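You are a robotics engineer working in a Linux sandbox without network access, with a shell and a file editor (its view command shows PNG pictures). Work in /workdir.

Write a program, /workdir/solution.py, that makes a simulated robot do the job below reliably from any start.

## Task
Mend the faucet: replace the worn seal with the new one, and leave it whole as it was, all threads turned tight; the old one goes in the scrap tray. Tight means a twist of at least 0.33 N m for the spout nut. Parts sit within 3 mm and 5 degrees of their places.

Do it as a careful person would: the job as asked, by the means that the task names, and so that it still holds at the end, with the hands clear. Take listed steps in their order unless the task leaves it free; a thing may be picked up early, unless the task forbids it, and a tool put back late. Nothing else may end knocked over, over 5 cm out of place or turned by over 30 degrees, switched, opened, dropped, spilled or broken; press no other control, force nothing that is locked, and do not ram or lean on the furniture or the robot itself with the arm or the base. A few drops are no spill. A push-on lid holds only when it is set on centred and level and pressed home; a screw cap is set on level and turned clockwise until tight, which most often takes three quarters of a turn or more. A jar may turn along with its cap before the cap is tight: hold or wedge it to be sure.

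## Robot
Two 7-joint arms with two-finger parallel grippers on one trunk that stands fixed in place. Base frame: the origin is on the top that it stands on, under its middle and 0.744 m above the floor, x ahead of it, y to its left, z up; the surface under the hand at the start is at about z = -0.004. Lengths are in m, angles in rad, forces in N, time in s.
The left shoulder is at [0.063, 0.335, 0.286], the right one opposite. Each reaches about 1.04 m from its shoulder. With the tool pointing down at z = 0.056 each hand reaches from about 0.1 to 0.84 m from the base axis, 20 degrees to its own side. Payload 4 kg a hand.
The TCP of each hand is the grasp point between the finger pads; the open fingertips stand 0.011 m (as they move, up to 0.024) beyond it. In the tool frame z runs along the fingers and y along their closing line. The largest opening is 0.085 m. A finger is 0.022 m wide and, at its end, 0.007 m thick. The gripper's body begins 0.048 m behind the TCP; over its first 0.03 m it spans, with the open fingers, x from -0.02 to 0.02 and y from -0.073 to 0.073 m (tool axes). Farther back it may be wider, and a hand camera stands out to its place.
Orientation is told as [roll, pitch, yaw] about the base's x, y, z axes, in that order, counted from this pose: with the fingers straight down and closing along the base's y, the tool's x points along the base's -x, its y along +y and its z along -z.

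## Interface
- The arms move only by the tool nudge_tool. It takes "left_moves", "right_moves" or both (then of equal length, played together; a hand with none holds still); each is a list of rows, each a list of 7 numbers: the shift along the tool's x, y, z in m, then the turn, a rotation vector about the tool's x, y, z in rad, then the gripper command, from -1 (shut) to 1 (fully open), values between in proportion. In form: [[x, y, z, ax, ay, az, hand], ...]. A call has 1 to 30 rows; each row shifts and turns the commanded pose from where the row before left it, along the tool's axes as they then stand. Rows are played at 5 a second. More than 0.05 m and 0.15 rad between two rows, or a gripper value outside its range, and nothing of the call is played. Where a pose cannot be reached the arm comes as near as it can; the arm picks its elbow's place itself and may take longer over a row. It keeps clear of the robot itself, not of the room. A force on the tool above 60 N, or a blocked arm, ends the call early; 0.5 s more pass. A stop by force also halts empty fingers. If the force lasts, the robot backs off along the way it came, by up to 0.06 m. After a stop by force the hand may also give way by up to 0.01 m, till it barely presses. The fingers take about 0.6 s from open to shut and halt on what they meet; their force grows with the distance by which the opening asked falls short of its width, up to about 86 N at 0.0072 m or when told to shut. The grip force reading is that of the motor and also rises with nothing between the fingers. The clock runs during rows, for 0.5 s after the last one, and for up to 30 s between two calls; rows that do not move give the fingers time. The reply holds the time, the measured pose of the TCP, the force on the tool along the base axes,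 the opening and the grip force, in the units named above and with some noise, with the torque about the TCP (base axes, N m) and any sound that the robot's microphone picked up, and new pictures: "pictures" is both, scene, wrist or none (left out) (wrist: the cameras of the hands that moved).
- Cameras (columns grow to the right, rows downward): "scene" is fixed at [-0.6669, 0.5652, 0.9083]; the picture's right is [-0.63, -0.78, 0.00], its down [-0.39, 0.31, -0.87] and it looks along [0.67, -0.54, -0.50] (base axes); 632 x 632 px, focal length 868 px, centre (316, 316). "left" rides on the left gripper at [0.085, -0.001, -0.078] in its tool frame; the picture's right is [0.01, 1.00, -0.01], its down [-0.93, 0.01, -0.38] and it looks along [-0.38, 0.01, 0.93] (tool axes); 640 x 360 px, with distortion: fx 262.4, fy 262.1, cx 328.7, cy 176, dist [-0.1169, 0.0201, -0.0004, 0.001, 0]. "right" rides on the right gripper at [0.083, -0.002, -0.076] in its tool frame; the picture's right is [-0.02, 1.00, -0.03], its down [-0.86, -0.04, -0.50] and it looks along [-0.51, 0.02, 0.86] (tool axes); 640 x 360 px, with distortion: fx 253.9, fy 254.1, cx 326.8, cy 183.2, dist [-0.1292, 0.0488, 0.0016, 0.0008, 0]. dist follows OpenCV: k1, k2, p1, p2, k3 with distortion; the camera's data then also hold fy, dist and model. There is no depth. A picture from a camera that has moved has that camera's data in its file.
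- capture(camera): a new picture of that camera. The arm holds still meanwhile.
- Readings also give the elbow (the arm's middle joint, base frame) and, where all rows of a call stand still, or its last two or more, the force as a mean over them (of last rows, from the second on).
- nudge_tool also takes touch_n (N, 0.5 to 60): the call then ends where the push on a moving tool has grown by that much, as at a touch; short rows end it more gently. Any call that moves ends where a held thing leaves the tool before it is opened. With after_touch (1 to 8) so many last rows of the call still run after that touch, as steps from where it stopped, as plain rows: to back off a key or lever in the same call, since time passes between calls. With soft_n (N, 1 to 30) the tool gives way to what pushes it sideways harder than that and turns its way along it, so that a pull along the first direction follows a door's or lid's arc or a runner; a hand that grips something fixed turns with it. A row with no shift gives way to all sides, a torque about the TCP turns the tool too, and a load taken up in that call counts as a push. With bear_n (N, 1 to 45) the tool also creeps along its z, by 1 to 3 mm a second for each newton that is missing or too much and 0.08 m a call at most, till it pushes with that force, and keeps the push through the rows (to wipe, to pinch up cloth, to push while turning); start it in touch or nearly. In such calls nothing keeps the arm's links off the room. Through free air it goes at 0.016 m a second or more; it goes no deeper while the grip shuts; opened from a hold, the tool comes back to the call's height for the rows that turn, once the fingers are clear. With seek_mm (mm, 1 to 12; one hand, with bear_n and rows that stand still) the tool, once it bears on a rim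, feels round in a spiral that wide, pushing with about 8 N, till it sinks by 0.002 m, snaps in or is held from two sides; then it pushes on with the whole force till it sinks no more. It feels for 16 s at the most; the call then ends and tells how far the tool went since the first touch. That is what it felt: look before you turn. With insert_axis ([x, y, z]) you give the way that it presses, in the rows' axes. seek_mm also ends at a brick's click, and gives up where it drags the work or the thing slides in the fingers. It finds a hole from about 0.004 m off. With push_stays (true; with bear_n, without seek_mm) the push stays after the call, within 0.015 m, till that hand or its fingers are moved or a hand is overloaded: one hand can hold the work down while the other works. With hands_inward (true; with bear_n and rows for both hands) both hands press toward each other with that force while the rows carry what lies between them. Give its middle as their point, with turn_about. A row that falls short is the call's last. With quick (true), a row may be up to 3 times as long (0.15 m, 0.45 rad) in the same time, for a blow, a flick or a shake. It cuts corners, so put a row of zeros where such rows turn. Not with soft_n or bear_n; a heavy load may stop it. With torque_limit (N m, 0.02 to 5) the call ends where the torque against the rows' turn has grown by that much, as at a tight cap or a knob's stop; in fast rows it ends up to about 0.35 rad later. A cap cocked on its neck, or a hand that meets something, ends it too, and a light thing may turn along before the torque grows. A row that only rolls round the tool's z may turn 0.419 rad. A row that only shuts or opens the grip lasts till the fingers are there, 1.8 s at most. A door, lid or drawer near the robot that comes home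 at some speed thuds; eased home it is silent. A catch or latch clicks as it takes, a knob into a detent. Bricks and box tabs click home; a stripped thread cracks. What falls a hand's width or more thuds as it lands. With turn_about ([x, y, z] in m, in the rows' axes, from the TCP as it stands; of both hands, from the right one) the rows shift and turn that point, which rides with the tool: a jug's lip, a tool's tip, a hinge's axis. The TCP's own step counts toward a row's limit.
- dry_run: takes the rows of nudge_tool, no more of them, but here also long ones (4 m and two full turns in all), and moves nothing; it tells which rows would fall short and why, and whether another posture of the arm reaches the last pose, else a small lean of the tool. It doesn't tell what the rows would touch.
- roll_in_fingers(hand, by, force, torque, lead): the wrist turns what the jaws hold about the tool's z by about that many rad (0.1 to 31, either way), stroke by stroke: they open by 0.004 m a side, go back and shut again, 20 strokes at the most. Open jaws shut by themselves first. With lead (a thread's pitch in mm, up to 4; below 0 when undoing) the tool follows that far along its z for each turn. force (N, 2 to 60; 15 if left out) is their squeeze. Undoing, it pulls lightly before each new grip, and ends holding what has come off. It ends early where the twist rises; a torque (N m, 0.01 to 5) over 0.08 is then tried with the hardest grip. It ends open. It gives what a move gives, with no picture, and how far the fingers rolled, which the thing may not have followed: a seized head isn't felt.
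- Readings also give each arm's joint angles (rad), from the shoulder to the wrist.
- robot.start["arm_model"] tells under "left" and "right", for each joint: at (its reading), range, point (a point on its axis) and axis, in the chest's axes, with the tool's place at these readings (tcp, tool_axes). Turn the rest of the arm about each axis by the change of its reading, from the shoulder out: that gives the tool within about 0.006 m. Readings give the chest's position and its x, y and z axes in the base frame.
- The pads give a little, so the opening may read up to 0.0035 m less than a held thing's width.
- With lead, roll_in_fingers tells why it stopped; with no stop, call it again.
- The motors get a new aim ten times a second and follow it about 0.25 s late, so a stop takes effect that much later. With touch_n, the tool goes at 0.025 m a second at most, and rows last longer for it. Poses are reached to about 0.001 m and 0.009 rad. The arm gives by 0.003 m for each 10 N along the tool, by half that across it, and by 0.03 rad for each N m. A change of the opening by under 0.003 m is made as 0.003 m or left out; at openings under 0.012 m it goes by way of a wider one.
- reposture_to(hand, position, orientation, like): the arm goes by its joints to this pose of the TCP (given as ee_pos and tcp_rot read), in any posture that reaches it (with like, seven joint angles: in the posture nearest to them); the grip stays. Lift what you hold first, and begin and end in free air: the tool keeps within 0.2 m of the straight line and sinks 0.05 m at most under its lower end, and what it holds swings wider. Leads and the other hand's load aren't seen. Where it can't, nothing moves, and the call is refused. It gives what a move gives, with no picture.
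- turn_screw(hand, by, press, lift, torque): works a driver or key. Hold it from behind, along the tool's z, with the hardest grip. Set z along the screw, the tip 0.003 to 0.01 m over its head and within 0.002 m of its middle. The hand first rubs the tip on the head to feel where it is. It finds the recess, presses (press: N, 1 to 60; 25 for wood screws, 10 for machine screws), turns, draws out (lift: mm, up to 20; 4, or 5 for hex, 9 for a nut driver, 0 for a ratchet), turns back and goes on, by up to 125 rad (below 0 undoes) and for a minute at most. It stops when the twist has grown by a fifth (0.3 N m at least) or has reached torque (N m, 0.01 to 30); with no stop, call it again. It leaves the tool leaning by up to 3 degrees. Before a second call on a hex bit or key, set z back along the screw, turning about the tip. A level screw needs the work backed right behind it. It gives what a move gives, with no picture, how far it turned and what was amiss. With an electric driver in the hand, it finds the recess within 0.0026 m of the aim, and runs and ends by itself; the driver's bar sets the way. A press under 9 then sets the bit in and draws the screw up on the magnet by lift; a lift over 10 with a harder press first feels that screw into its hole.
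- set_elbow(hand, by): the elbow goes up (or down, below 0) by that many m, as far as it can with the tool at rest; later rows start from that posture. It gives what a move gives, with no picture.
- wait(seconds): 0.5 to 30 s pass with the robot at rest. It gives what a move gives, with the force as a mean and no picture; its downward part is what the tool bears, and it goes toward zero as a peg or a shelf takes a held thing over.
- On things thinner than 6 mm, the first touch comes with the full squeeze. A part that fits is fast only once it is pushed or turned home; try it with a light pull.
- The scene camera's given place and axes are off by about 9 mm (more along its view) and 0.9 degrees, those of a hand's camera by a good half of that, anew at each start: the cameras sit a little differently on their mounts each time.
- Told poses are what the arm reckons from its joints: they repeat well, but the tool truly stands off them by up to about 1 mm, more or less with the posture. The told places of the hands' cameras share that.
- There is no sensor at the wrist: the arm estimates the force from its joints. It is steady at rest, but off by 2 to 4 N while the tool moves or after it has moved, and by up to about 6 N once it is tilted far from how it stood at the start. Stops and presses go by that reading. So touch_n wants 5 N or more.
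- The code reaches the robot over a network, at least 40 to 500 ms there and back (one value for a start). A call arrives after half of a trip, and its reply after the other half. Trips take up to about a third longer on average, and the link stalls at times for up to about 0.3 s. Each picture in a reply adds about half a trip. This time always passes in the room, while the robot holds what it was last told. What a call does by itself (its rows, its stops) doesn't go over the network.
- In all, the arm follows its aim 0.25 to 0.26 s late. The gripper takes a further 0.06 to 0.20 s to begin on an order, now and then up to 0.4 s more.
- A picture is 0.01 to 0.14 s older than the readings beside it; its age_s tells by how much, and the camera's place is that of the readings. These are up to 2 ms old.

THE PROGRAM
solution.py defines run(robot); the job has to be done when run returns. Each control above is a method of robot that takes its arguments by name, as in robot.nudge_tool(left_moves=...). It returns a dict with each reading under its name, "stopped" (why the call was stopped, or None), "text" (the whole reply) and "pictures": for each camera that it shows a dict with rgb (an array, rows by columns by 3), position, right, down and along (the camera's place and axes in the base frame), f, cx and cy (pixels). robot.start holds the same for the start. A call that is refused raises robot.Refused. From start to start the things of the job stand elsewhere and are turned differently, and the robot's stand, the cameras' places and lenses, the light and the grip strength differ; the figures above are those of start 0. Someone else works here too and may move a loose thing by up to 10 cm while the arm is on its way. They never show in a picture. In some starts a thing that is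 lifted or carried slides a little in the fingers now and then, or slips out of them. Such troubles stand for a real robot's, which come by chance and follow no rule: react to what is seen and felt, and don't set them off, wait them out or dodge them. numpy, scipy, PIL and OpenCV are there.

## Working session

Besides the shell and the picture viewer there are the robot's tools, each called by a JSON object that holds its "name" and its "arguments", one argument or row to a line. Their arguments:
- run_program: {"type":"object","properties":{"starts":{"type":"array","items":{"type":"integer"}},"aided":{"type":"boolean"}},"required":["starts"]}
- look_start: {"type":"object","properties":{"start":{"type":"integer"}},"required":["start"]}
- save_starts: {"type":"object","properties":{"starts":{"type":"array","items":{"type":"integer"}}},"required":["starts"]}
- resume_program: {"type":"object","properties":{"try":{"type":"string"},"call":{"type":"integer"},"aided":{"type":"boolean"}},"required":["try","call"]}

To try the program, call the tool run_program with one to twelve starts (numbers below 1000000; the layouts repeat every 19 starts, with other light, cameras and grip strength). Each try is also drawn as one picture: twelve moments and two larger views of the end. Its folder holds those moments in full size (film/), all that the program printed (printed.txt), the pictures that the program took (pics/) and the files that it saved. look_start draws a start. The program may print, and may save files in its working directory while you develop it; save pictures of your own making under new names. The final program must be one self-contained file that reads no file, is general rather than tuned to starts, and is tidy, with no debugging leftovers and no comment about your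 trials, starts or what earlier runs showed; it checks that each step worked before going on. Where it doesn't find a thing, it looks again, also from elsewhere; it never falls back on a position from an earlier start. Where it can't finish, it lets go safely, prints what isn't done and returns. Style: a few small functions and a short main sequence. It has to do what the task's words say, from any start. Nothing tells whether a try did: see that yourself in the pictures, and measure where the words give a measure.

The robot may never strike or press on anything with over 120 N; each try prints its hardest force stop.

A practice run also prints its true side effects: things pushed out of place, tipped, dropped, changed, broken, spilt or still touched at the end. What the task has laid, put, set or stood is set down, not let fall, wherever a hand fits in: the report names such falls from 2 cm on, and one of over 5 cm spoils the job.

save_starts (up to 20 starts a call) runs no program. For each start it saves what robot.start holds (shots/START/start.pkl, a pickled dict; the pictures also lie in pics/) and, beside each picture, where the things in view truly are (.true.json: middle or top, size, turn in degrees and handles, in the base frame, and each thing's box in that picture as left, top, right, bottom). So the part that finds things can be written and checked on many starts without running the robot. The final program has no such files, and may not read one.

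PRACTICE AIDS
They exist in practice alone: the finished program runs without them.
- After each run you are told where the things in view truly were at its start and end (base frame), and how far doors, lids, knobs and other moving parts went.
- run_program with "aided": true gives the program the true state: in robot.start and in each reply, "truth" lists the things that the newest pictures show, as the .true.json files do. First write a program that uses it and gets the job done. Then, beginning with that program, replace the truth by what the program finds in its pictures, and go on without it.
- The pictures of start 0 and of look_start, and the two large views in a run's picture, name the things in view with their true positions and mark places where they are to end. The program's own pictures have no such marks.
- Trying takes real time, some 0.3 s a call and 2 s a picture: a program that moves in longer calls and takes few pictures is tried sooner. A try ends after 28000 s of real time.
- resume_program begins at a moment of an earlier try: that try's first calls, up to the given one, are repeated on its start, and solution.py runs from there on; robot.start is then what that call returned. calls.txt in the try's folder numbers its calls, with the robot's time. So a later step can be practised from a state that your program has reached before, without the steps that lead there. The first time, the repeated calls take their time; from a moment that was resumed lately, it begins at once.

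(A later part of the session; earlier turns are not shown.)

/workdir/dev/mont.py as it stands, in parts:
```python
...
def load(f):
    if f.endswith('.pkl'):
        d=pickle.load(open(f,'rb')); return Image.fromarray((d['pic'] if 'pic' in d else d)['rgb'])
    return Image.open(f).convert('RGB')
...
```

```bash
cd /workdir && cat dev/mont.py dev/pr.sh; for i in 7 8 10 11; do echo "--- e$i"; cat dev/e$i.py; done; ls runs/*/ | head -120; ls shots/0 shots/0/pics; cat shots/0/pics/*right*.true.json
```

```text
import sys, pickle
from PIL import Image, ImageDraw
import numpy as np
def load(f):
    if f.endswith('.pkl'):
        d=pickle.load(open(f,'rb')); return Image.fromarray((d['pic'] if 'pic' in d else d)['rgb'])
    return Image.open(f).convert('RGB')
out, nc, sc = sys.argv[1], int(sys.argv[2]), float(sys.argv[3])
ims=[load(f) for f in sys.argv[4:]]
ims=[i.resize((int(i.width*sc),int(i.height*sc)),Image.LANCZOS) for i in ims]
w=max(i.width for i in ims); h=max(i.height for i in ims)
M=Image.new('RGB',(w*nc,h*((len(ims)+nc-1)//nc)))
for k,i in enumerate(ims):
    ImageDraw.Draw(i).text((2,2),sys.argv[4+k][-34:],fill=(255,255,0))
    M.paste(i,(w*(k%nc),h*(k//nc)))
M.save(out)
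#!/bin/bash
# compact print of a run's log
sed -e 's/ stop=None {}//' -e 's/stop=stopped in row \([0-9]*\) ([a-z]* hand): \(.\{40\}\).*/STOP \1 \2/' -e 's/, /,/g' runs/$1*/printed.txt
--- e7
def run(robot):
    sh = {}
    L, Rr = Arm(robot, 'left', sh), Arm(robot, 'right', sh)
    c = np.array([0.3708, 0.010, 0]); z0 = -0.0043
    s = c + [0, 0, 0.065]
    def pose(th, s=s, yaw=95):
        R = down(rad(yaw), rad(-th))
        return s - UP * 0.0045 - rz(rad(yaw)) @ [0.002, 0, 0] - R @ [0.011, 0, 0.0205], R
    p, R = pose(38)
    Rr.go(p, R); Rr.show('at')
    for g in (0.054, 0.051, 0.048):
        Rr.jaws(g); Rr.show('grip')
    Rr.pic('d0')
    for i in range(5):
        Rr.go(Rr.cp + UP * 0.003); Rr.show('pull'); tr(Rr, 'worn seal')
    for i in range(4):
        Rr.go(Rr.cp + UP * 0.035, step=0.007); Rr.show('pull'); tr(Rr, 'worn seal')
    Rr.pic('d1')
    # tray
    p, R = pose(38, np.array([0.465, -0.177, 0.004]), 85)
    Rr.path([([*p[:2], Rr.cp[2]], R), (p + UP * 0.04, R)]); Rr.show('over tray', 1)
    Rr.go(p - UP * 0.004, step=0.003, touch_n=6); Rr.show('tray'); tr(Rr, 'worn seal'); Rr.pic('d2')
    Rr.jaws(0.06); tr(Rr, 'worn seal')
    Rr.go(Rr.cp + UP * 0.15); Rr.pic('d3')
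    # new seal from above, staged
    Q = down(rad(150))
    n = np.array([0.112, -0.19, 0])
    Rr.path([([0.3, -0.2, 0.25], Q), (n + UP * 0.2, Q), (n + UP * 0.06, Q)]); Rr.show('over new', 1); Rr.pic('d4')
    Rr.go(n + UP * (z0 + 0.0215), step=0.005, touch_n=8); Rr.show('at new', 1)
    print(Rr.r['text'])
--- e8
def run(robot):
    sh = {}
    L, Rr = Arm(robot, 'left', sh), Arm(robot, 'right', sh)
    c = np.array([0.3708, 0.010, 0]); z0 = -0.0043
    s = c + [0, 0, 0.065]
    tr(L, 'spout')
    def pose(th, s=s, yaw=95):
        R = down(rad(yaw), rad(-th))
        return s - UP * 0.0045 - rz(rad(yaw)) @ [0.002, 0, 0] - R @ [0.011, 0, 0.0205], R
    n = np.array([0.112, -0.19, z0 + 0.0055])
    Rr.go([0.3, -0.2, 0.25]); Rr.sync()
    for yaw in (190, 100, 300):
        p, R = pose(38, n, yaw)
        t = time.time()
        r = robot.dry_run(right_moves=[list(map(float, x)) for x in Rr.plan([(p + UP * 0.15, R), (p, R)], 1, 3)])
        print(yaw, {k: v for k, v in r.items() if k != 'truth'}, time.time() - t)
    p, R = pose(38, n, 190)
    Rr.jaws(0.07)
    Rr.path([(p + UP * 0.15, R), (p + UP * 0.04, R)]); Rr.show('over', 1); Rr.pic('e0')
    Rr.go(p - UP * 0.005, step=0.004, touch_n=6); Rr.show('touch', 1); print(p)
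    Rr.go(p); Rr.show('at')
    Rr.jaws(0.0515); Rr.show('grip'); tr(Rr, 'new seal'); Rr.pic('e1')
    Rr.go(p + UP * 0.25); tr(Rr, 'new seal')
    p, R = pose(38)
    Rr.path([(p + UP * 0.18, R), (p + UP * 0.135, R)]); Rr.show('above', 1); tr(Rr, 'new seal'); Rr.pic('e2')
    for z in (0.1, 0.08, 0.06, 0.03, 0.003):
        Rr.go(p + UP * z, step=0.005, touch_n=8); Rr.show('down'); tr(Rr, 'new seal')
    for i in range(4):
        Rr.go(Rr.cp - UP * 0.002); Rr.show('press'); tr(Rr, 'new seal')
    Rr.pic('e3')
    Rr.go(p); Rr.jaws(0.07); tr(Rr, 'new seal')
    Rr.path([(p - R[:, 2] * 0.1, R), ([0.36, -0.2, 0.2], down(rad(90), rad(-45)))]); Rr.pic('e4')
    L.pic('e5'); L.show(); tr(L, 'spout')
    Q = down(rad(86)); g = c + rz(rad(86)) @ [0.07, 0, 0]
    L.go(g + UP * 0.28, Q)
    for z in (0.25, 0.22, 0.2, 0.18, 0.15, 0.125):
        L.go(g + UP * z, step=0.005, touch_n=10); L.show('down'); tr(L, 'spout')
        if L.r['stopped']: break
    for i in range(4):
        L.go(L.cp - UP * 0.002); L.show('press'); tr(L, 'spout')
    Rr.pic('e6')
--- e10
def run(robot):
    sh = {}
    L, Rr = Arm(robot, 'left', sh), Arm(robot, 'right', sh)
    c = np.array([0.3706, 0.010, 0]); z0 = -0.0043
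    def st(tag):
        T = truth(L.r)
        print(tag, 'hand %.1f' % np.degrees(L.r['left_tcp_rot'][2]), 'er %.0f' % (Rot.from_matrix(L.R@L.cR.T).as_rotvec()[2]*1e3), 'Tz', L.r['left_ft_torque'][2], 'F', L.F, 'gap', L.gap, [T[n]['yaw'] for n in ('spout nut', 'slip ring', 'spout', 'new seal')], T['spout']['foot_top_z'], L.r.get('heard', ''))
    st('s')
    L.jaws(0.058); L.go(c + UP * 0.159); L.jaws(0.043); st('g')
    for k in range(40):
        L.spin(0.25 if k < 11 else 0.08, 0.00002); st('t')
        if Rot.from_matrix(L.R@L.cR.T).as_rotvec()[2] > 0.045: break
    L.call('wait', seconds=1); print([x for x in L.r['text'].split('\n') if 'left' in x and ('mean' in x or 'torque' in x)])
    L.jaws(0.06); st('open')
    L.go(c + UP * 0.25)
    y = truth(L.r)['spout']['yaw']
    g = c + rz(rad(y)) @ [0.125, 0, 0]
    L.jaws(0.04)
    L.path([(g + UP * 0.25, down(rad(y))), (g + UP * 0.145, None)]); st('at')
    L.jaws(0.02); st('closed')
    for k in range(8):
        y += 1.5
        L.go(c + rz(rad(y)) @ [0.125, 0, 0.145], down(rad(y))); st('swivel')
    L.jaws(0.04); st('open'); L.go(L.cp + UP * 0.1)
--- e11
def run(robot):
    sh = {}
    L, Rr = Arm(robot, 'left', sh), Arm(robot, 'right', sh)
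    c = np.array([0.3706, 0.010, 0]); z0 = -0.0043
    Q = down(rad(10))
    def pick(xy, h, w, sq, Q=Q):
        L.jaws(w + 0.015)
        L.path([([*xy, 0.26], Q), ([*xy, h + 0.01], Q)]); L.go([*xy, h], step=0.005)
        L.jaws(w - sq); L.show('picked')
    pick([0.2, 0.04], z0 + 0.0225, 0.05, 0.006)
    o = np.array([0.002, 0, 0])
    L.path([([*L.cp[:2], 0.24], None), (c + o + UP * 0.24, Q), (c + o + UP * 0.197, Q)])
    L.go(c + o + UP * 0.168, step=0.003, touch_n=7); L.show('dome on'); tr(L, 'trim dome')
    L.go([*c[:2], L.cp[2]]); L.show('centred')
    for i in range(10):
        L.go(L.cp - UP * 0.003); L.show('press')
        if L.F[2] > 40: break
    tr(L, 'trim dome')
    L.sync(); L.jaws(0.065); tr(L, 'trim dome'); L.sync(); L.go(c + UP * 0.26); L.sync()
    Qt = down(rad(8), rad(27))
    p = np.array([0.3842, 0.2595, 0.003]) - Qt[:, 2] * 0.0265
    pick(p[:2], p[2], 0.032, 0.03, Qt); tr(L, 'faucet lever')
    Q = down(rad(17))
    L.path([([*L.cp[:2], 0.26], None), (c + UP * 0.26, Q), (c + UP * 0.222, Q)]); tr(L, 'faucet lever'); L.pic('g0')
    for o in (0.003, 0.002, 0.001, 0):
        L.go(c + [0, o, 0.222])
        L.go(c + [0, o, 0.195], step=0.002, touch_n=7); L.show('lever on %s' % o); tr(L, 'faucet lever')
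    for i in range(10):
        L.go(L.cp - UP * 0.003); L.show('press')
        if L.F[2] > 44: break
    tr(L, 'faucet lever')
    L.go(L.p); L.jaws(0.05); tr(L, 'faucet lever')
    L.go(c + UP * 0.26); tr(L, 'faucet lever')
runs/002_start0/:
calls.txt
f0.pkl
f1.pkl
f2.pkl
f3.pkl
film
film.png
leaf0.pkl
leaf1.pkl
pics
printed.txt
solution.py

runs/003_start0/:
calls.txt
film
film.png
l0.pkl
l1.pkl
o0.pkl
o1.pkl
o2.pkl
pics
printed.txt
solution.py

runs/004_start0/:
a0.pkl
a1.pkl
a2.pkl
a3.pkl
a4.pkl
a5.pkl
calls.txt
film
film.png
pics
printed.txt
solution.py

runs/005_start0/:
b0.pkl
b1.pkl
b2.pkl
b3.pkl
b4.pkl
b5.pkl
calls.txt
film
film.png
pics
printed.txt
solution.py

runs/006_start0/:
b0.pkl
b1.pkl
b2.pkl
b3.pkl
b4.pkl
b5.pkl
b6.pkl
b7.pkl
calls.txt
film
film.png
pics
printed.txt
solution.py

runs/007_start0/:
c0.pkl
c1.pkl
c2.pkl
c3.pkl
c4.pkl
c5.pkl
c6.pkl
c7.pkl
c8.pkl
calls.txt
film
film.png
pics
printed.txt
solution.py

runs/008_start0/:
calls.txt
d0.pkl
d1.pkl
d2.pkl
d3.pkl
d4.pkl
film
film.png
pics
printed.txt
solution.py

runs/009_start0/:
calls.txt
e0.pkl
e1.pkl
e2.pkl
e3.pkl
e4.pkl
e5.pkl
e6.pkl
film
film.png
pics
printed.txt
solution.py

runs/010_start0/:
calls.txt
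film
film.png
shots/0:
pics
start.pkl

shots/0/pics:
000_left.json
000_left.png
000_left.true.json
000_right.json
000_right.png
000_right.true.json
000_scene.json
000_scene.png
000_scene.true.json
{"time_s": 0.0, "things": [{"name": "new seal", "centre": [0.112, -0.19, 0.001], "size": [0.054, 0.054, 0.01], "yaw": 76.0, "tilt": 0, "foot_top_z": [-0.004, 0.005]}, {"name": "spout", "centre": [0.378, 0.083, 0.109], "size": [0.197, 0.05, 0.078], "yaw": 85.0, "tilt": 0, "foot_top_z": [0.07, 0.148], "box": [423, 109, 528, 143]}, {"name": "slip ring", "centre": [0.371, 0.01, 0.13], "size": [0.053, 0.053, 0.009], "yaw": -80.0, "tilt": 0, "foot_top_z": [0.126, 0.135], "box": [434, 116, 462, 145]}, {"name": "spout nut", "centre": [0.371, 0.01, 0.142], "size": [0.049, 0.049, 0.014], "yaw": -80.0, "tilt": 0, "foot_top_z": [0.135, 0.149], "box": [436, 118, 460, 145]}, {"name": "trim dome", "centre": [0.371, 0.01, 0.159], "size": [0.05, 0.05, 0.018], "yaw": -80.0, "tilt": 0, "foot_top_z": [0.15, 0.168], "box": [440, 120, 471, 150]}, {"name": "faucet lever", "centre": [0.404, 0.016, 0.191], "size": [0.032, 0.099, 0.041], "yaw": -80.0, "tilt": 0, "foot_top_z": [0.171, 0.212], "box": [451, 129, 476, 193]}, {"name": "worn seal", "centre": [0.371, 0.01, 0.065], "size": [0.054, 0.054, 0.01], "yaw": -80.0, "tilt": 0, "foot_top_z": [0.06, 0.07], "box": [420, 106, 446, 133]}, {"name": "scrap tray", "top": [0.465, -0.177, -0.001], "size": [0.1, 0.083], "yaw": -86.0}, {"name": "leaflet", "centre": [0.67, -0.024, 0.135], "size": [0.442, 0.203, 0.279], "yaw": -77.0, "tilt": 0, "foot_top_z": [-0.004, 0.275], "box": [307, 170, 524, 338]}]}
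```

```bash
cd /workdir && python dev/mont.py v/a.png 2 1.0 shots/0/pics/*left.png shots/0/pics/*right.png shots/7/pics/*left.png shots/7/pics/*right.png shots/10/pics/*left.png shots/10/pics/*right.png; ls v | head -50
```

```text
a.png
b.png
c.png
m_left_0.png
m_left_12.png
m_right_0.png
m_right_12.png
m_scene_0.png
m_scene_12.png
m_scene_18.png
m_scene_6.png
```

View /workdir/v/a.png

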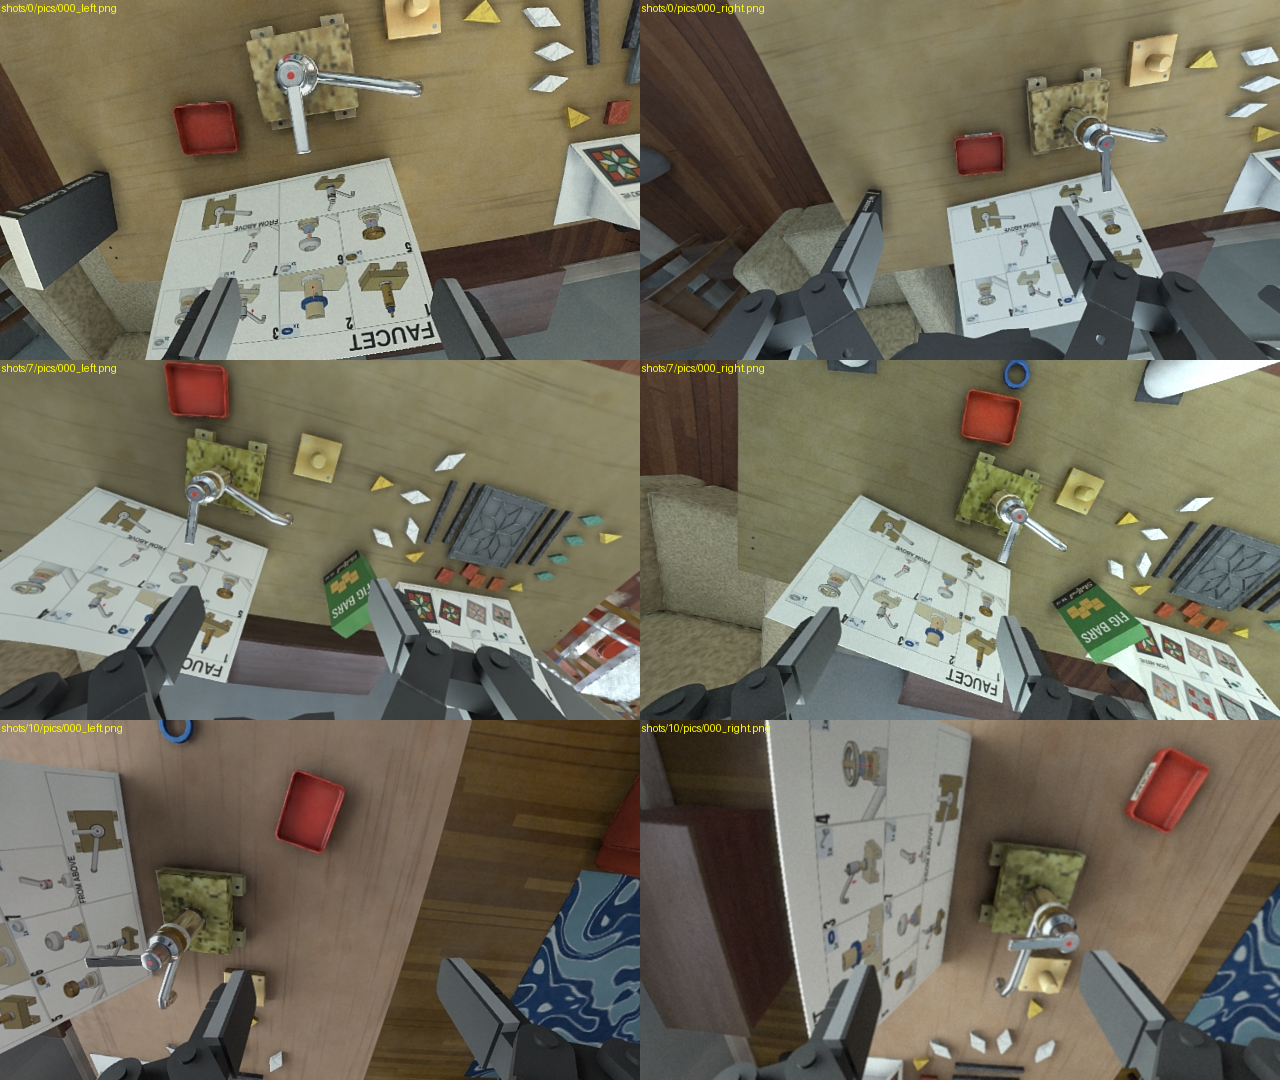

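```bash
cd /workdir && python dev/mont.py v/b.png 2 1.0 runs/002_start0/f0.pkl runs/002_start0/f2.pkl runs/003_start0/o1.pkl runs/007_start0/c3.pkl runs/009_start0/e2.pkl runs/012_start0/g0.pkl; tail -40 runs/013_start0/printed.txt
```

```text
[press] t=709.3 l p=[370.1 9.4 174.8] e=[-0.5 -0.6 15.9] er=[-2 3 -2] F=[-7.8 5.9 33.3] T=[0.16 0.01 -0.05] gap=49.3 ff=82   
[press] t=710.0 l p=[369.4 9.8 173.8] e=[-1.2 -0.2 16.9] er=[2 2 -2] F=[-9.2 8.2 35.9] T=[0.00 0.13 -0.14] gap=49.3 ff=83   {'heard': 'snap'}
     trim dome [0.371, 0.01, 0.159] yaw -87.0 tilt 0 [0.15, 0.168]
[relax] t=710.8 l p=[369.5 9.9 173.8] e=[0.1 0.1 0.0] er=[2 5 0] F=[-1.5 -0.5 -0.1] T=[-0.14 -0.21 -0.16] gap=49.3 ff=83   
[tug] t=711.5 l p=[369.5 9.9 173.8] e=[0.1 0.1 -3.0] er=[2 5 0] F=[-0.5 -1.9 -8.2] T=[-0.13 -0.32 -0.10] gap=49.3 ff=82   
     trim dome [0.371, 0.01, 0.159] yaw -87.0 tilt 0 [0.15, 0.168]
[hold] t=723.0 l p=[412.1 138.7 146.5] e=[-0.2 0.3 -0.5] er=[-1 7 -0] F=[-0.7 2.3 1.5] T=[-0.47 -0.20 -0.07] gap=34.8 ff=0 [0.50 0.42 0.02 1.90 -0.02 0.83 -1.74]  
0.135 0
    72 every row is in reach
    132 every row is in reach
    162 every row is in reach
    192 every row is in reach
    12 every row is in reach
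    -18 right hand would fall short: row 9, 10 (row 9: joint 6, 7 at its end (1 is at the shoulder); short by 0.051 m and 0.0 rad; another posture of the arm reaches the last pose)
    -48 right hand would fall short: row 9, 10, 11 (row 9: joint 6, 7 at its end (1 is at the shoulder); short by 0.001 m and 0.349 rad; another posture of the arm reaches the last pose)
[hold] t=725.8 l p=[413.4 142.7 146.3] e=[-0.2 0.4 0.0] er=[1 10 -3] F=[-0.3 1.2 2.1] T=[-0.16 -0.09 -0.19] gap=34.8 ff=0 [0.13 0.46 -0.12 1.93 -0.40 0.84 -1.21]  
0.135 20
    72 every row is in reach
    132 every row is in reach
    162 every row is in reach
    192 every row is in reach
    12 every row is in reach
    -18 right hand would fall short: row 9, 10 (row 9: joint 6, 7 at its end (1 is at the shoulder); short by 0.051 m and 0.0 rad; another posture of the arm reaches the last pose)
    -48 right hand would fall short: row 9, 10, 11 (row 9: joint 6, 7 at its end (1 is at the shoulder); short by 0.001 m and 0.349 rad; another posture of the arm reaches the last pose)
[hold] t=728.6 l p=[414.9 144.9 144.4] e=[0.5 -0.0 -0.4] er=[-5 8 -0] F=[-2.8 0.4 0.8] T=[-0.18 -0.41 -0.04] gap=34.8 ff=0 [-0.09 0.56 -0.18 1.93 -0.64 0.94 -0.87]  
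0.135 35
    72 every row is in reach
    132 every row is in reach
    162 every row is in reach
    192 every row is in reach
    12 every row is in reach
    -18 right hand would fall short: row 9, 10 (row 9: joint 6, 7 at its end (1 is at the shoulder); short by 0.051 m and 0.0 rad; another posture of the arm reaches the last pose)
    -48 right hand would fall short: row 9, 10, 11 (row 9: joint 6, 7 at its end (1 is at the shoulder); short by 0.001 m and 0.349 rad; another posture of the arm reaches the last pose)
```

View /workdir/v/b.png

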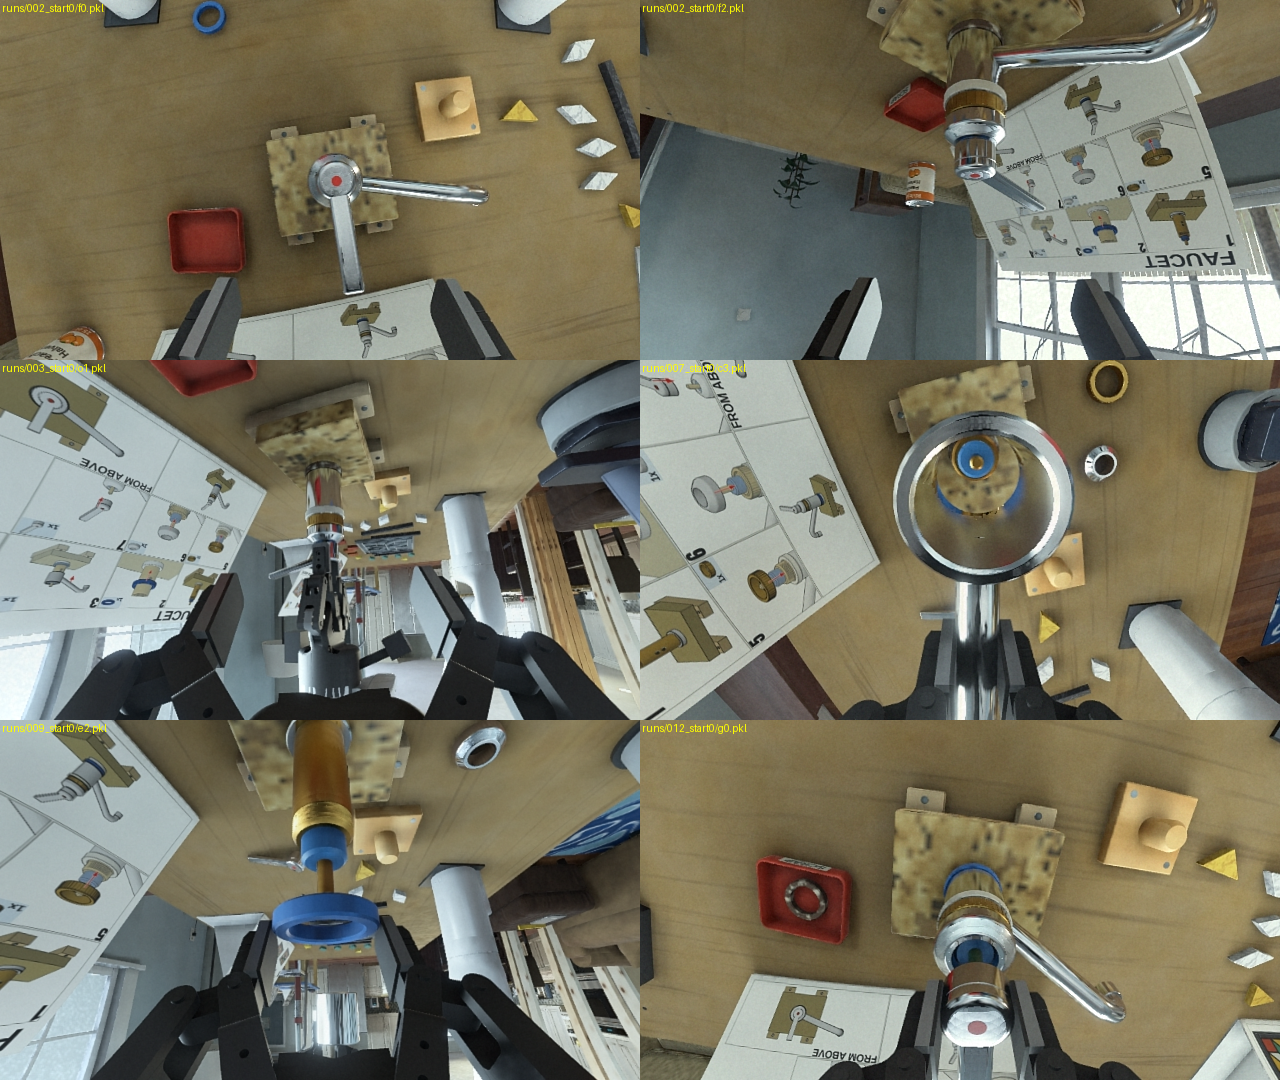

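```bash
cd /workdir && cut -c1-150 runs/011_start0/printed.txt | head -50; echo; grep -E "stroke|spout |nut" runs/010_start0/printed.txt | cut -c1-130 | tail -24; cat dev/e9.py | tail -25
```

```text
s hand -119.9 er 0 Tz -0.03 F [ 0.7 -1.4  7.3] gap 0.0473 [165.0, -136.0, 76.0, -20.0] [0.068, 0.149] 
g hand -119.9 er -1 Tz -0.02 F [ 1.7 -2.2  4.5] gap 0.0469 [165.0, -135.0, 76.0, -20.0] [0.069, 0.148] 
t hand -134.3 er -2 Tz -0.16 F [4.6 0.7 1.8] gap 0.0469 [151.0, -147.0, 76.0, -20.0] [0.07, 0.148] 
t hand -148.7 er -3 Tz -0.22 F [ 3.1 -0.2  3.2] gap 0.0469 [136.0, -159.0, 75.0, -20.0] [0.07, 0.148] 
t hand -162.8 er -0 Tz -0.09 F [ 3.8 -2.7  2. ] gap 0.0469 [122.0, -171.0, 75.0, -20.0] [0.07, 0.148] 
t hand -177.5 er -6 Tz -0.09 F [ 1.9 -3.1  3.1] gap 0.0469 [107.0, 175.0, 75.0, -20.0] [0.07, 0.148] 
t hand 168.5 er -0 Tz -0.06 F [ 4.6 -3.2  1. ] gap 0.0469 [93.0, 164.0, 74.0, -20.0] [0.07, 0.148] 
t hand 154.1 er -1 Tz -0.15 F [ 2.5 -1.4  3.1] gap 0.0469 [79.0, 152.0, 74.0, -20.0] [0.07, 0.148] 
t hand 139.6 er -5 Tz -0.08 F [ 4.7 -2.9  2. ] gap 0.0469 [65.0, 140.0, 74.0, -20.0] [0.07, 0.148] 
t hand 125.1 er -8 Tz -0.14 F [ 2.2 -3.1  4.6] gap 0.0469 [50.0, 126.0, 74.0, -20.0] [0.07, 0.148] 
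t hand 111.0 er -4 Tz -0.08 F [ 3.1 -1.7  3.5] gap 0.0469 [36.0, 113.0, 74.0, -20.0] [0.07, 0.148] 
t hand 96.6 er -5 Tz -0.07 F [ 5.2 -3.2  1.5] gap 0.0469 [22.0, 100.0, 73.0, -20.0] [0.07, 0.148] 
t hand 82.2 er -6 Tz -0.16 F [2.6 0.3 7. ] gap 0.0469 [7.0, 87.0, 73.0, -20.0] [0.07, 0.148] 
t hand 77.6 er -7 Tz -0.15 F [ 5.7 -3.6  2.3] gap 0.0469 [3.0, 83.0, 73.0, -20.0] [0.07, 0.148] 
t hand 73.4 er -0 Tz -0.09 F [ 4.  -2.9  2.2] gap 0.0469 [-2.0, 79.0, 71.0, -20.0] [0.07, 0.148] 
t hand 68.6 er -4 Tz -0.09 F [ 3.3 -2.   5.5] gap 0.0469 [-6.0, 76.0, 69.0, -20.0] [0.07, 0.148] 
t hand 64.1 er -3 Tz -0.03 F [ 5.  -5.8  0.4] gap 0.0469 [-11.0, 72.0, 66.0, -21.0] [0.07, 0.148] 
t hand 59.9 er 4 Tz 0.15 F [ 5.4 -6.1  3.2] gap 0.0473 [-15.0, 71.0, 66.0, -21.0] [0.07, 0.148] 
t hand 55.8 er 13 Tz 0.23 F [ 4.7 -4.4  3.3] gap 0.0473 [-19.0, 71.0, 66.0, -21.0] [0.07, 0.148] 
t hand 50.9 er 7 Tz 0.32 F [ 2.7 -5.6 -0.3] gap 0.0473 [-24.0, 71.0, 65.0, -21.0] [0.07, 0.148] 
t hand 46.9 er 17 Tz 0.26 F [ 2.7 -4.3  2.8] gap 0.0473 [-28.0, 71.0, 65.0, -21.0] [0.07, 0.148] 
t hand 42.4 er 19 Tz 0.43 F [0.2 1.5 4.6] gap 0.0473 [-32.0, 71.0, 65.0, -21.0] [0.07, 0.148] 
t hand 38.1 er 24 Tz 0.49 F [-0.2 -2.1  0.2] gap 0.0473 [-36.0, 71.0, 65.0, -21.0] [0.07, 0.148] 
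t hand 33.6 er 25 Tz 0.67 F [-1.2 -2.3  6.6] gap 0.0473 [-41.0, 71.0, 65.0, -21.0] [0.07, 0.148] 
t hand 29.3 er 30 Tz 0.87 F [-2.2  1.3  4.1] gap 0.0473 [-45.0, 71.0, 65.0, -21.0] [0.07, 0.148] 
t hand 24.9 er 33 Tz 1.1 F [-2.4 -0.3  6.1] gap 0.0473 [-49.0, 71.0, 65.0, -21.0] [0.07, 0.148] 
t hand 20.6 er 39 Tz 1.03 F [-1.1  0.7  2.8] gap 0.0473 [-53.0, 71.0, 65.0, -21.0] [0.07, 0.148] 
t hand 16.3 er 43 Tz 1.06 F [-2.4 -1.9  1. ] gap 0.0473 [-57.0, 71.0, 65.0, -21.0] [0.07, 0.148] 
t hand 11.3 er 36 Tz 0.87 F [-1.5 -3.5  2.1] gap 0.048 [-57.0, 71.0, 65.0, -21.0] [0.07, 0.148] 
t hand 6.3 er 29 Tz 1.04 F [ 0.9 -1.4  2.7] gap 0.0484 [-57.0, 71.0, 65.0, -21.0] [0.07, 0.148] 
t hand 1.2 er 20 Tz 0.68 F [-1.3 -0.4  1.5] gap 0.0488 [-57.0, 71.0, 65.0, -20.0] [0.07, 0.148] 
t hand -3.7 er 15 Tz 0.42 F [-0.1 -1.8  1.4] gap 0.0484 [-57.0, 70.0, 65.0, -20.0] [0.07, 0.148] 
t hand -8.9 er 4 Tz 0.3 F [-2.2  0.1  1.6] gap 0.0475 [-57.0, 70.0, 65.0, -20.0] [0.07, 0.148] 
t hand -12.1 er 28 Tz 0.86 F [-4.  -0.7  0.9] gap 0.0469 [-57.0, 70.0, 65.0, -20.0] [0.07, 0.148] 
t hand -16.3 er 34 Tz 1.06 F [-4.1 -1.8  0.3] gap 0.0475 [-57.0, 70.0, 65.0, -20.0] [0.07, 0.148] 
t hand -20.8 er 36 Tz 1.04 F [-0.7 -1.1  0.8] gap 0.0484 [-58.0, 70.0, 65.0, -20.0] [0.07, 0.148] 
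t hand -25.6 er 32 Tz 0.79 F [-0.1  1.1  1. ] gap 0.0488 [-58.0, 70.0, 65.0, -20.0] [0.07, 0.148] 
t hand -30.8 er 21 Tz 0.53 F [-0.8 -1.   1.5] gap 0.0484 [-58.0, 70.0, 65.0, -20.0] [0.07, 0.148] 
t hand -35.8 er 14 Tz 0.2 F [-1.6  1.6  1.2] gap 0.048 [-58.0, 70.0, 65.0, -20.0] [0.07, 0.148] 
t hand -41.1 er 2 Tz -0.02 F [ 1.7 -0.4  1.4] gap 0.0473 [-58.0, 70.0, 65.0, -20.0] [0.07, 0.148] 
t hand -43.6 er 38 Tz 1.01 F [ 1.6 -2.2  2.9] gap 0.0473 [-58.0, 70.0, 65.0, -20.0] [0.07, 0.148] 
t hand -48.1 er 40 Tz 1.0 F [-0.3  1.2  3.6] gap 0.048 [-58.0, 70.0, 65.0, -20.0] [0.07, 0.148] 
['left_mean force: [-0.28, 1.79, 3.32]', 'left_ft_torque: [-0.38, -0.01, 0.65]']
open hand -50.3 er 1 Tz -0.1 F [0.4 1.6 2.5] gap 0.0601 [-58.0, 70.0, 65.0, -20.0] [0.07, 0.148] 
at hand 64.9 er -1 Tz -0.12 F [ 0.5  1.6 -0.1] gap 0.04 [-58.0, 70.0, 65.0, -20.0] [0.07, 0.148] 
closed hand 64.9 er -1 Tz -0.02 F [ 0.8  1.2 -1. ] gap 0.02 [-58.0, 70.0, 65.0, -20.0] [0.07, 0.148] 
swivel hand 66.3 er -4 Tz -0.2 F [ 6.1 -1.5 -1.3] gap 0.0205 [-58.0, 70.0, 65.0, -20.0] [0.07, 0.148] 
swivel hand 67.7 er -5 Tz -0.32 F [11.2 -5.  -2.6] gap 0.0209 [-58.0, 70.0, 65.0, -20.0] [0.07, 0.148] 
swivel hand 69.4 er -2 Tz -0.39 F [15.9 -6.7 -5.3] gap 0.0211 [-58.0, 70.0, 65.0, -20.0] [0.07, 0.148] 
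swivel hand 70.5 er -9 Tz -0.48 F [19.4 -9.7 -7.7] gap 0.0211 [-58.0, 71.0, 65.0, -20.0] [0.07, 0.148] 

     spout [0.376, 0.084, 0.108] yaw 86.0 tilt 2 [0.065, 0.15]
     spout [0.376, 0.083, 0.108] yaw 86.0 tilt 1 [0.068, 0.149]
[nut on] t=543.6 l p=[370.9 10.8 167.2] e=[0.0 0.0 0.0] er=[0 0 0] F=[0.7 -0.1 4.4] T=[-0.16 -0.01 0.01] gap=47.5 ff=36 [0.74 0.47
     spout nut [0.371, 0.01, 0.151] yaw 162.0 tilt 0 [0.144, 0.158]
     spout nut [0.371, 0.01, 0.15] yaw -76.0 tilt 0 [0.143, 0.157]
     spout nut [0.371, 0.01, 0.149] yaw 44.0 tilt 0 [0.142, 0.156]
     spout nut [0.371, 0.01, 0.148] yaw 165.0 tilt 0 [0.141, 0.155]
     spout nut [0.371, 0.01, 0.147] yaw -75.0 tilt 0 [0.14, 0.154]
     spout nut [0.371, 0.01, 0.146] yaw 45.0 tilt 0 [0.139, 0.153]
     spout nut [0.371, 0.01, 0.145] yaw 165.0 tilt 0 [0.138, 0.152]
     spout nut [0.371, 0.01, 0.144] yaw -75.0 tilt 0 [0.137, 0.151]
     spout nut [0.371, 0.01, 0.143] yaw 44.0 tilt 0 [0.136, 0.15]
     spout nut [0.371, 0.01, 0.142] yaw 165.0 tilt 0 [0.135, 0.149]
     spout nut [0.371, 0.01, 0.142] yaw -32.0 tilt 0 [0.135, 0.149]
     spout [0.391, 0.081, 0.109] yaw 73.0 tilt 0 [0.07, 0.148]
     spout nut [0.371, 0.01, 0.142] yaw -32.0 tilt 0 [0.135, 0.149]
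     spout nut [0.371, 0.01, 0.142] yaw -32.0 tilt 0 [0.135, 0.149]
     spout nut [0.371, 0.01, 0.142] yaw -32.0 tilt 0 [0.135, 0.149]
     spout nut [0.371, 0.01, 0.142] yaw -32.0 tilt 0 [0.135, 0.149]
     spout nut [0.371, 0.01, 0.142] yaw -32.0 tilt 0 [0.135, 0.149]
     spout nut [0.371, 0.01, 0.142] yaw -33.0 tilt 0 [0.135, 0.149]
     spout nut [0.371, 0.01, 0.142] yaw -33.0 tilt 0 [0.135, 0.149]
     spout nut [0.371, 0.01, 0.142] yaw -34.0 tilt 0 [0.135, 0.149]
     spout [0.391, 0.081, 0.109] yaw 73.0 tilt 0 [0.07, 0.148]
    Rr.jaws(0.056)
    Rr.path([([0.2, -0.25, 0.2], R), ([0.2, -0.25, 0.025], R)]); Rr.go([0.2, -0.25, 0.0], step=0.002, touch_n=6); Rr.show('tilt touch')
    Rr.go([0.25, -0.45, 0.3])
    Q = down(rad(10))
    def pick(xy, h, w, sq, Q=Q):
        L.jaws(w + 0.015)
        L.path([([*xy, 0.26], Q), ([*xy, h + 0.01], Q)]); L.go([*xy, h], step=0.005)
        L.jaws(w - sq); L.show('picked')
    pick([0.29, -0.13], z0 + 0.0215, 0.053, 0.003)
    L.path([([*L.cp[:2], 0.24], None), (c + UP * 0.24, Q), (c + UP * 0.18, Q)])
    L.go(c + UP * 0.142, step=0.004, touch_n=7); L.show('ring on'); tr(L, 'slip ring', 'spout')
    L.jaws(0.065); L.go(c + UP * 0.26)
    pick([0.2, -0.061], z0 + 0.023, 0.049, 0.005)
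    L.path([([*L.cp[:2], 0.24], None), (c + UP * 0.24, down(rad(120))), (c + UP * 0.18, down(rad(240)))])
    L.go(c + UP * 0.16, step=0.003, touch_n=7); L.show('nut on', 1); tr(L, 'spout nut')
    L.cp[:2] = c[:2]; L.cp[:2] = L.p[:2]
    L.go(L.cp - UP * 0.002)
    for k in range(12):
        L.spin(rad(240), 0.001, torque_limit=0.3); L.show('turned'); tr(L, 'spout nut')
        if L.r['stopped']: break
        L.jaws(0.058); L.spin(-rad(240)); L.show('back'); L.jaws(0.044)
    tr(L, 'spout', 'slip ring', 'new seal'); print(L.r['stopped'])
    for k in range(8):
        L.spin(0.03); L.show('tight'); tr(L, 'spout nut')
    tr(L, 'spout', 'slip ring', 'new seal')
```

```bash
cd /workdir && python - <<'E'
import json,glob,pickle,numpy as np
for s in sorted(int(x.split('/')[1]) for x in glob.glob('shots/*')):
    T={}
    for f in glob.glob(f'shots/{s}/pics/*.true.json'):
        for t in json.load(open(f))['things']: T[t['name']]=t
    st=pickle.load(open(f'shots/{s}/start.pkl','rb'))
    print(s,T['worn seal']['foot_top_z'],T['spout']['foot_top_z'],T['slip ring']['foot_top_z'],T['new seal']['tilt'],np.round(st['left_ee_pos'],2),np.round(st['right_ee_pos'],2),st['left_joint angles'][6],st['right_joint angles'][6])
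print(json.dumps(st['arm_model']['right']))
E
```

```text
0 [0.06, 0.07] [0.07, 0.148] [0.126, 0.135] 0 [0.46 0.05 0.41] [ 0.31 -0.22  0.46] 2.487 2.503
1 [0.057, 0.067] [0.062, 0.142] [0.119, 0.13] 0 [0.34 0.16 0.48] [ 0.36 -0.1   0.44] 2.604 2.489
2 [0.059, 0.068] [0.068, 0.145] [0.123, 0.132] 0 [0.46 0.02 0.36] [ 0.28 -0.26  0.49] 2.398 2.592
3 [0.055, 0.065] [0.065, 0.14] [0.119, 0.127] 0 [0.34 0.16 0.44] [ 0.36 -0.1   0.41] 2.599 2.494Traceback (most recent call last):
  File "<stdin>", line 7, in <module>
KeyError: 'new seal'
```

```bash
cd /workdir && cut -c1-150 runs/011_start0/printed.txt | tail -7; python - <<'E'
import json,glob,pickle,numpy as np
for s in sorted(int(x.split('/')[1]) for x in glob.glob('shots/*')):
    T={}
    for f in glob.glob(f'shots/{s}/pics/*.true.json'):
        for t in json.load(open(f))['things']: T[t['name']]=t
    st=pickle.load(open(f'shots/{s}/start.pkl','rb'))
    print(s,T['worn seal']['foot_top_z'],T['slip ring']['foot_top_z'],T['spout nut']['foot_top_z'],T['trim dome']['foot_top_z'],np.round(st['left_ee_pos'],2),np.round(st['right_ee_pos'],2),st['right_joint angles'][6])
print(json.dumps(st['arm_model']['right']))
E
```

```text
swivel hand 69.4 er -2 Tz -0.39 F [15.9 -6.7 -5.3] gap 0.0211 [-58.0, 70.0, 65.0, -20.0] [0.07, 0.148] 
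swivel hand 70.5 er -9 Tz -0.48 F [19.4 -9.7 -7.7] gap 0.0211 [-58.0, 71.0, 65.0, -20.0] [0.07, 0.148] 
swivel hand 71.9 er -10 Tz -0.36 F [ 19.   -8.4 -10.2] gap 0.0211 [-56.0, 72.0, 67.0, -20.0] [0.07, 0.148] 
swivel hand 73.5 er -8 Tz -0.34 F [19.1 -7.  -8.9] gap 0.0211 [-54.0, 74.0, 69.0, -20.0] [0.07, 0.148] 
swivel hand 75.2 er -6 Tz -0.36 F [19.3 -7.4 -6.4] gap 0.0211 [-52.0, 76.0, 70.0, -20.0] [0.07, 0.148] 
swivel hand 76.4 er -11 Tz -0.3 F [18.1 -6.9 -6.4] gap 0.0211 [-51.0, 77.0, 72.0, -20.0] [0.07, 0.148] 
open hand 76.4 er -11 Tz -0.02 F [-1.   0.5  0.1] gap 0.0405 [-51.0, 78.0, 72.0, -20.0] [0.07, 0.148] 
0 [0.06, 0.07] [0.126, 0.135] [0.135, 0.149] [0.15, 0.168] [0.46 0.05 0.41] [ 0.31 -0.22  0.46] 2.503
1 [0.057, 0.067] [0.119, 0.13] [0.13, 0.143] [0.143, 0.16] [0.34 0.16 0.48] [ 0.36 -0.1   0.44] 2.489
2 [0.059, 0.068] [0.123, 0.132] [0.132, 0.145] [0.147, 0.165] [0.46 0.02 0.36] [ 0.28 -0.26  0.49] 2.592
3 [0.055, 0.065] [0.119, 0.127] [0.127, 0.141] [0.142, 0.16] [0.34 0.16 0.44] [ 0.36 -0.1   0.41] 2.494
4 [0.052, 0.061] [0.113, 0.121] [0.121, 0.134] [0.136, 0.153] [ 0.46 -0.    0.4 ] [ 0.34 -0.42  0.45] -2.812
5 [0.053, 0.062] [0.115, 0.125] [0.125, 0.139] [0.139, 0.156] [0.33 0.18 0.42] [ 0.35 -0.14  0.4 ] 2.517
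6 [0.057, 0.067] [0.122, 0.133] [0.133, 0.147] [0.147, 0.165] [ 0.46 -0.02  0.4 ] [ 0.27 -0.37  0.49] -2.574
7 [0.062, 0.072] [0.126, 0.137] [0.137, 0.151] [0.151, 0.168] [0.34 0.15 0.46] [ 0.35 -0.14  0.47] 2.548
8 [0.056, 0.066] [0.12, 0.129] [0.129, 0.143] [0.144, 0.161] [0.45 0.07 0.39] [ 0.32 -0.19  0.4 ] 2.662
9 [0.06, 0.07] [0.123, 0.132] [0.132, 0.145] [0.146, 0.163] [0.31 0.21 0.4 ] [ 0.37 -0.07  0.4 ] 2.443
10 [0.06, 0.069] [0.122, 0.131] [0.131, 0.144] [0.146, 0.163] [0.43 0.15 0.36] [ 0.41 -0.21  0.38] 2.59
11 [0.053, 0.063] [0.116, 0.124] [0.124, 0.138] [0.139, 0.156] [0.41 0.21 0.38] [ 0.35 -0.15  0.41] 2.541
12 [0.053, 0.062] [0.114, 0.122] [0.122, 0.135] [0.137, 0.153] [0.38 0.26 0.37] [ 0.45 -0.07  0.35] 2.473
13 [0.059, 0.068] [0.121, 0.13] [0.13, 0.143] [0.145, 0.162] [0.32 0.19 0.38] [ 0.36 -0.12  0.38] 2.47
14 [0.062, 0.072] [0.128, 0.137] [0.137, 0.151] [0.153, 0.171] [0.31 0.21 0.42] [ 0.46 -0.05  0.37] 2.482
15 [0.061, 0.071] [0.127, 0.136] [0.136, 0.15] [0.152, 0.17] [ 0.46 -0.03  0.37] [ 0.35 -0.52  0.4 ] -2.515
16 [0.064, 0.073] [0.128, 0.137] [0.137, 0.151] [0.153, 0.17] [0.35 0.13 0.43] [ 0.34 -0.16  0.41] 2.601
17 [0.053, 0.062] [0.114, 0.123] [0.123, 0.136] [0.137, 0.154] [0.33 0.19 0.41] [ 0.37 -0.07  0.41] 2.447
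18 [0.052, 0.063] [0.114, 0.124] [0.123, 0.136] [0.137, 0.154] [0.34 0.16 0.41] [ 0.36 -0.1   0.35] 2.424
19 [0.06, 0.07] [0.126, 0.135] [0.135, 0.149] [0.15, 0.168] [0.46 0.02 0.37] [ 0.31 -0.22  0.46] 2.522
20 [0.057, 0.067] [0.119, 0.13] [0.13, 0.143] [0.143, 0.16] [0.34 0.16 0.44] [ 0.37 -0.07  0.42] 2.442
23 [0.052, 0.061] [0.113, 0.121] [0.121, 0.134] [0.136, 0.153] [ 0.46 -0.01  0.38] [ 0.32 -0.44  0.44] -2.716
25 [0.057, 0.067] [0.122, 0.133] [0.133, 0.147] [0.147, 0.165] [ 0.38 -0.03  0.45] [ 0.32 -0.44  0.47] -2.752
26 [0.062, 0.072] [0.126, 0.137] [0.137, 0.151] [0.151, 0.168] [0.36 0.11 0.4 ] [ 0.33 -0.18  0.48] 2.637
29 [0.06, 0.069] [0.122, 0.131] [0.131, 0.144] [0.146, 0.163] [0.35 0.14 0.42] [ 0.34 -0.15  0.45] 2.587
31 [0.053, 0.062] [0.114, 0.122] [0.122, 0.135] [0.137, 0.153] [0.42 0.34 0.38] [ 0.46 -0.03  0.38] 2.461
35 [0.064, 0.073] [0.128, 0.137] [0.137, 0.151] [0.153, 0.17] [0.35 0.14 0.42] [ 0.41 -0.2   0.39] 2.539
38 [0.06, 0.07] [0.126, 0.135] [0.135, 0.149] [0.15, 0.168] [0.46 0.04 0.37] [ 0.35 -0.3   0.39] 2.224
39 [0.057, 0.067] [0.119, 0.13] [0.13, 0.143] [0.143, 0.16] [0.34 0.17 0.45] [ 0.36 -0.12  0.46] 2.513
{"at": [0.57578, 0.14312, -0.05498, 1.2226, 0.0082, 1.77517, 2.51275], "range": [[-3.05433, 3.05433], [-2.19911, 2.19911], [-3.05433, 3.05433], [0.03491, 2.53073], [-3.05433, 3.05433], [-2.04204, 2.04204], [-3.05433, 3.05433]], "point": [[0.06, -0.33, -0.1283], [0.0629, -0.3345, 0.0], [0.0916, -0.3235, 0.2083], [0.113, -0.302, 0.4165], [0.2743, -0.1769, 0.459], [0.3581, -0.1157, 0.4806], [0.3581, -0.1155, 0.3132]], "axis": [[0.0, 0.0, 1.0], [-0.5445, 0.8387, 0.0], [-0.1197, -0.0777, -0.9898], [-0.5893, 0.8079, 0.0078], [-0.7919, -0.5757, -0.2037], [-0.588, 0.8089, -0.0001], [-0.0007, -0.0003, 1.0]], "slides": [false, false, false, false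, false, false, false], "tcp": [0.3582, -0.1155, 0.1711], "tool_axes": [[-1.0, 0.0002, -0.0007], [0.0002, 1.0, 0.0004], [0.0007, 0.0003, -1.0]]}
```

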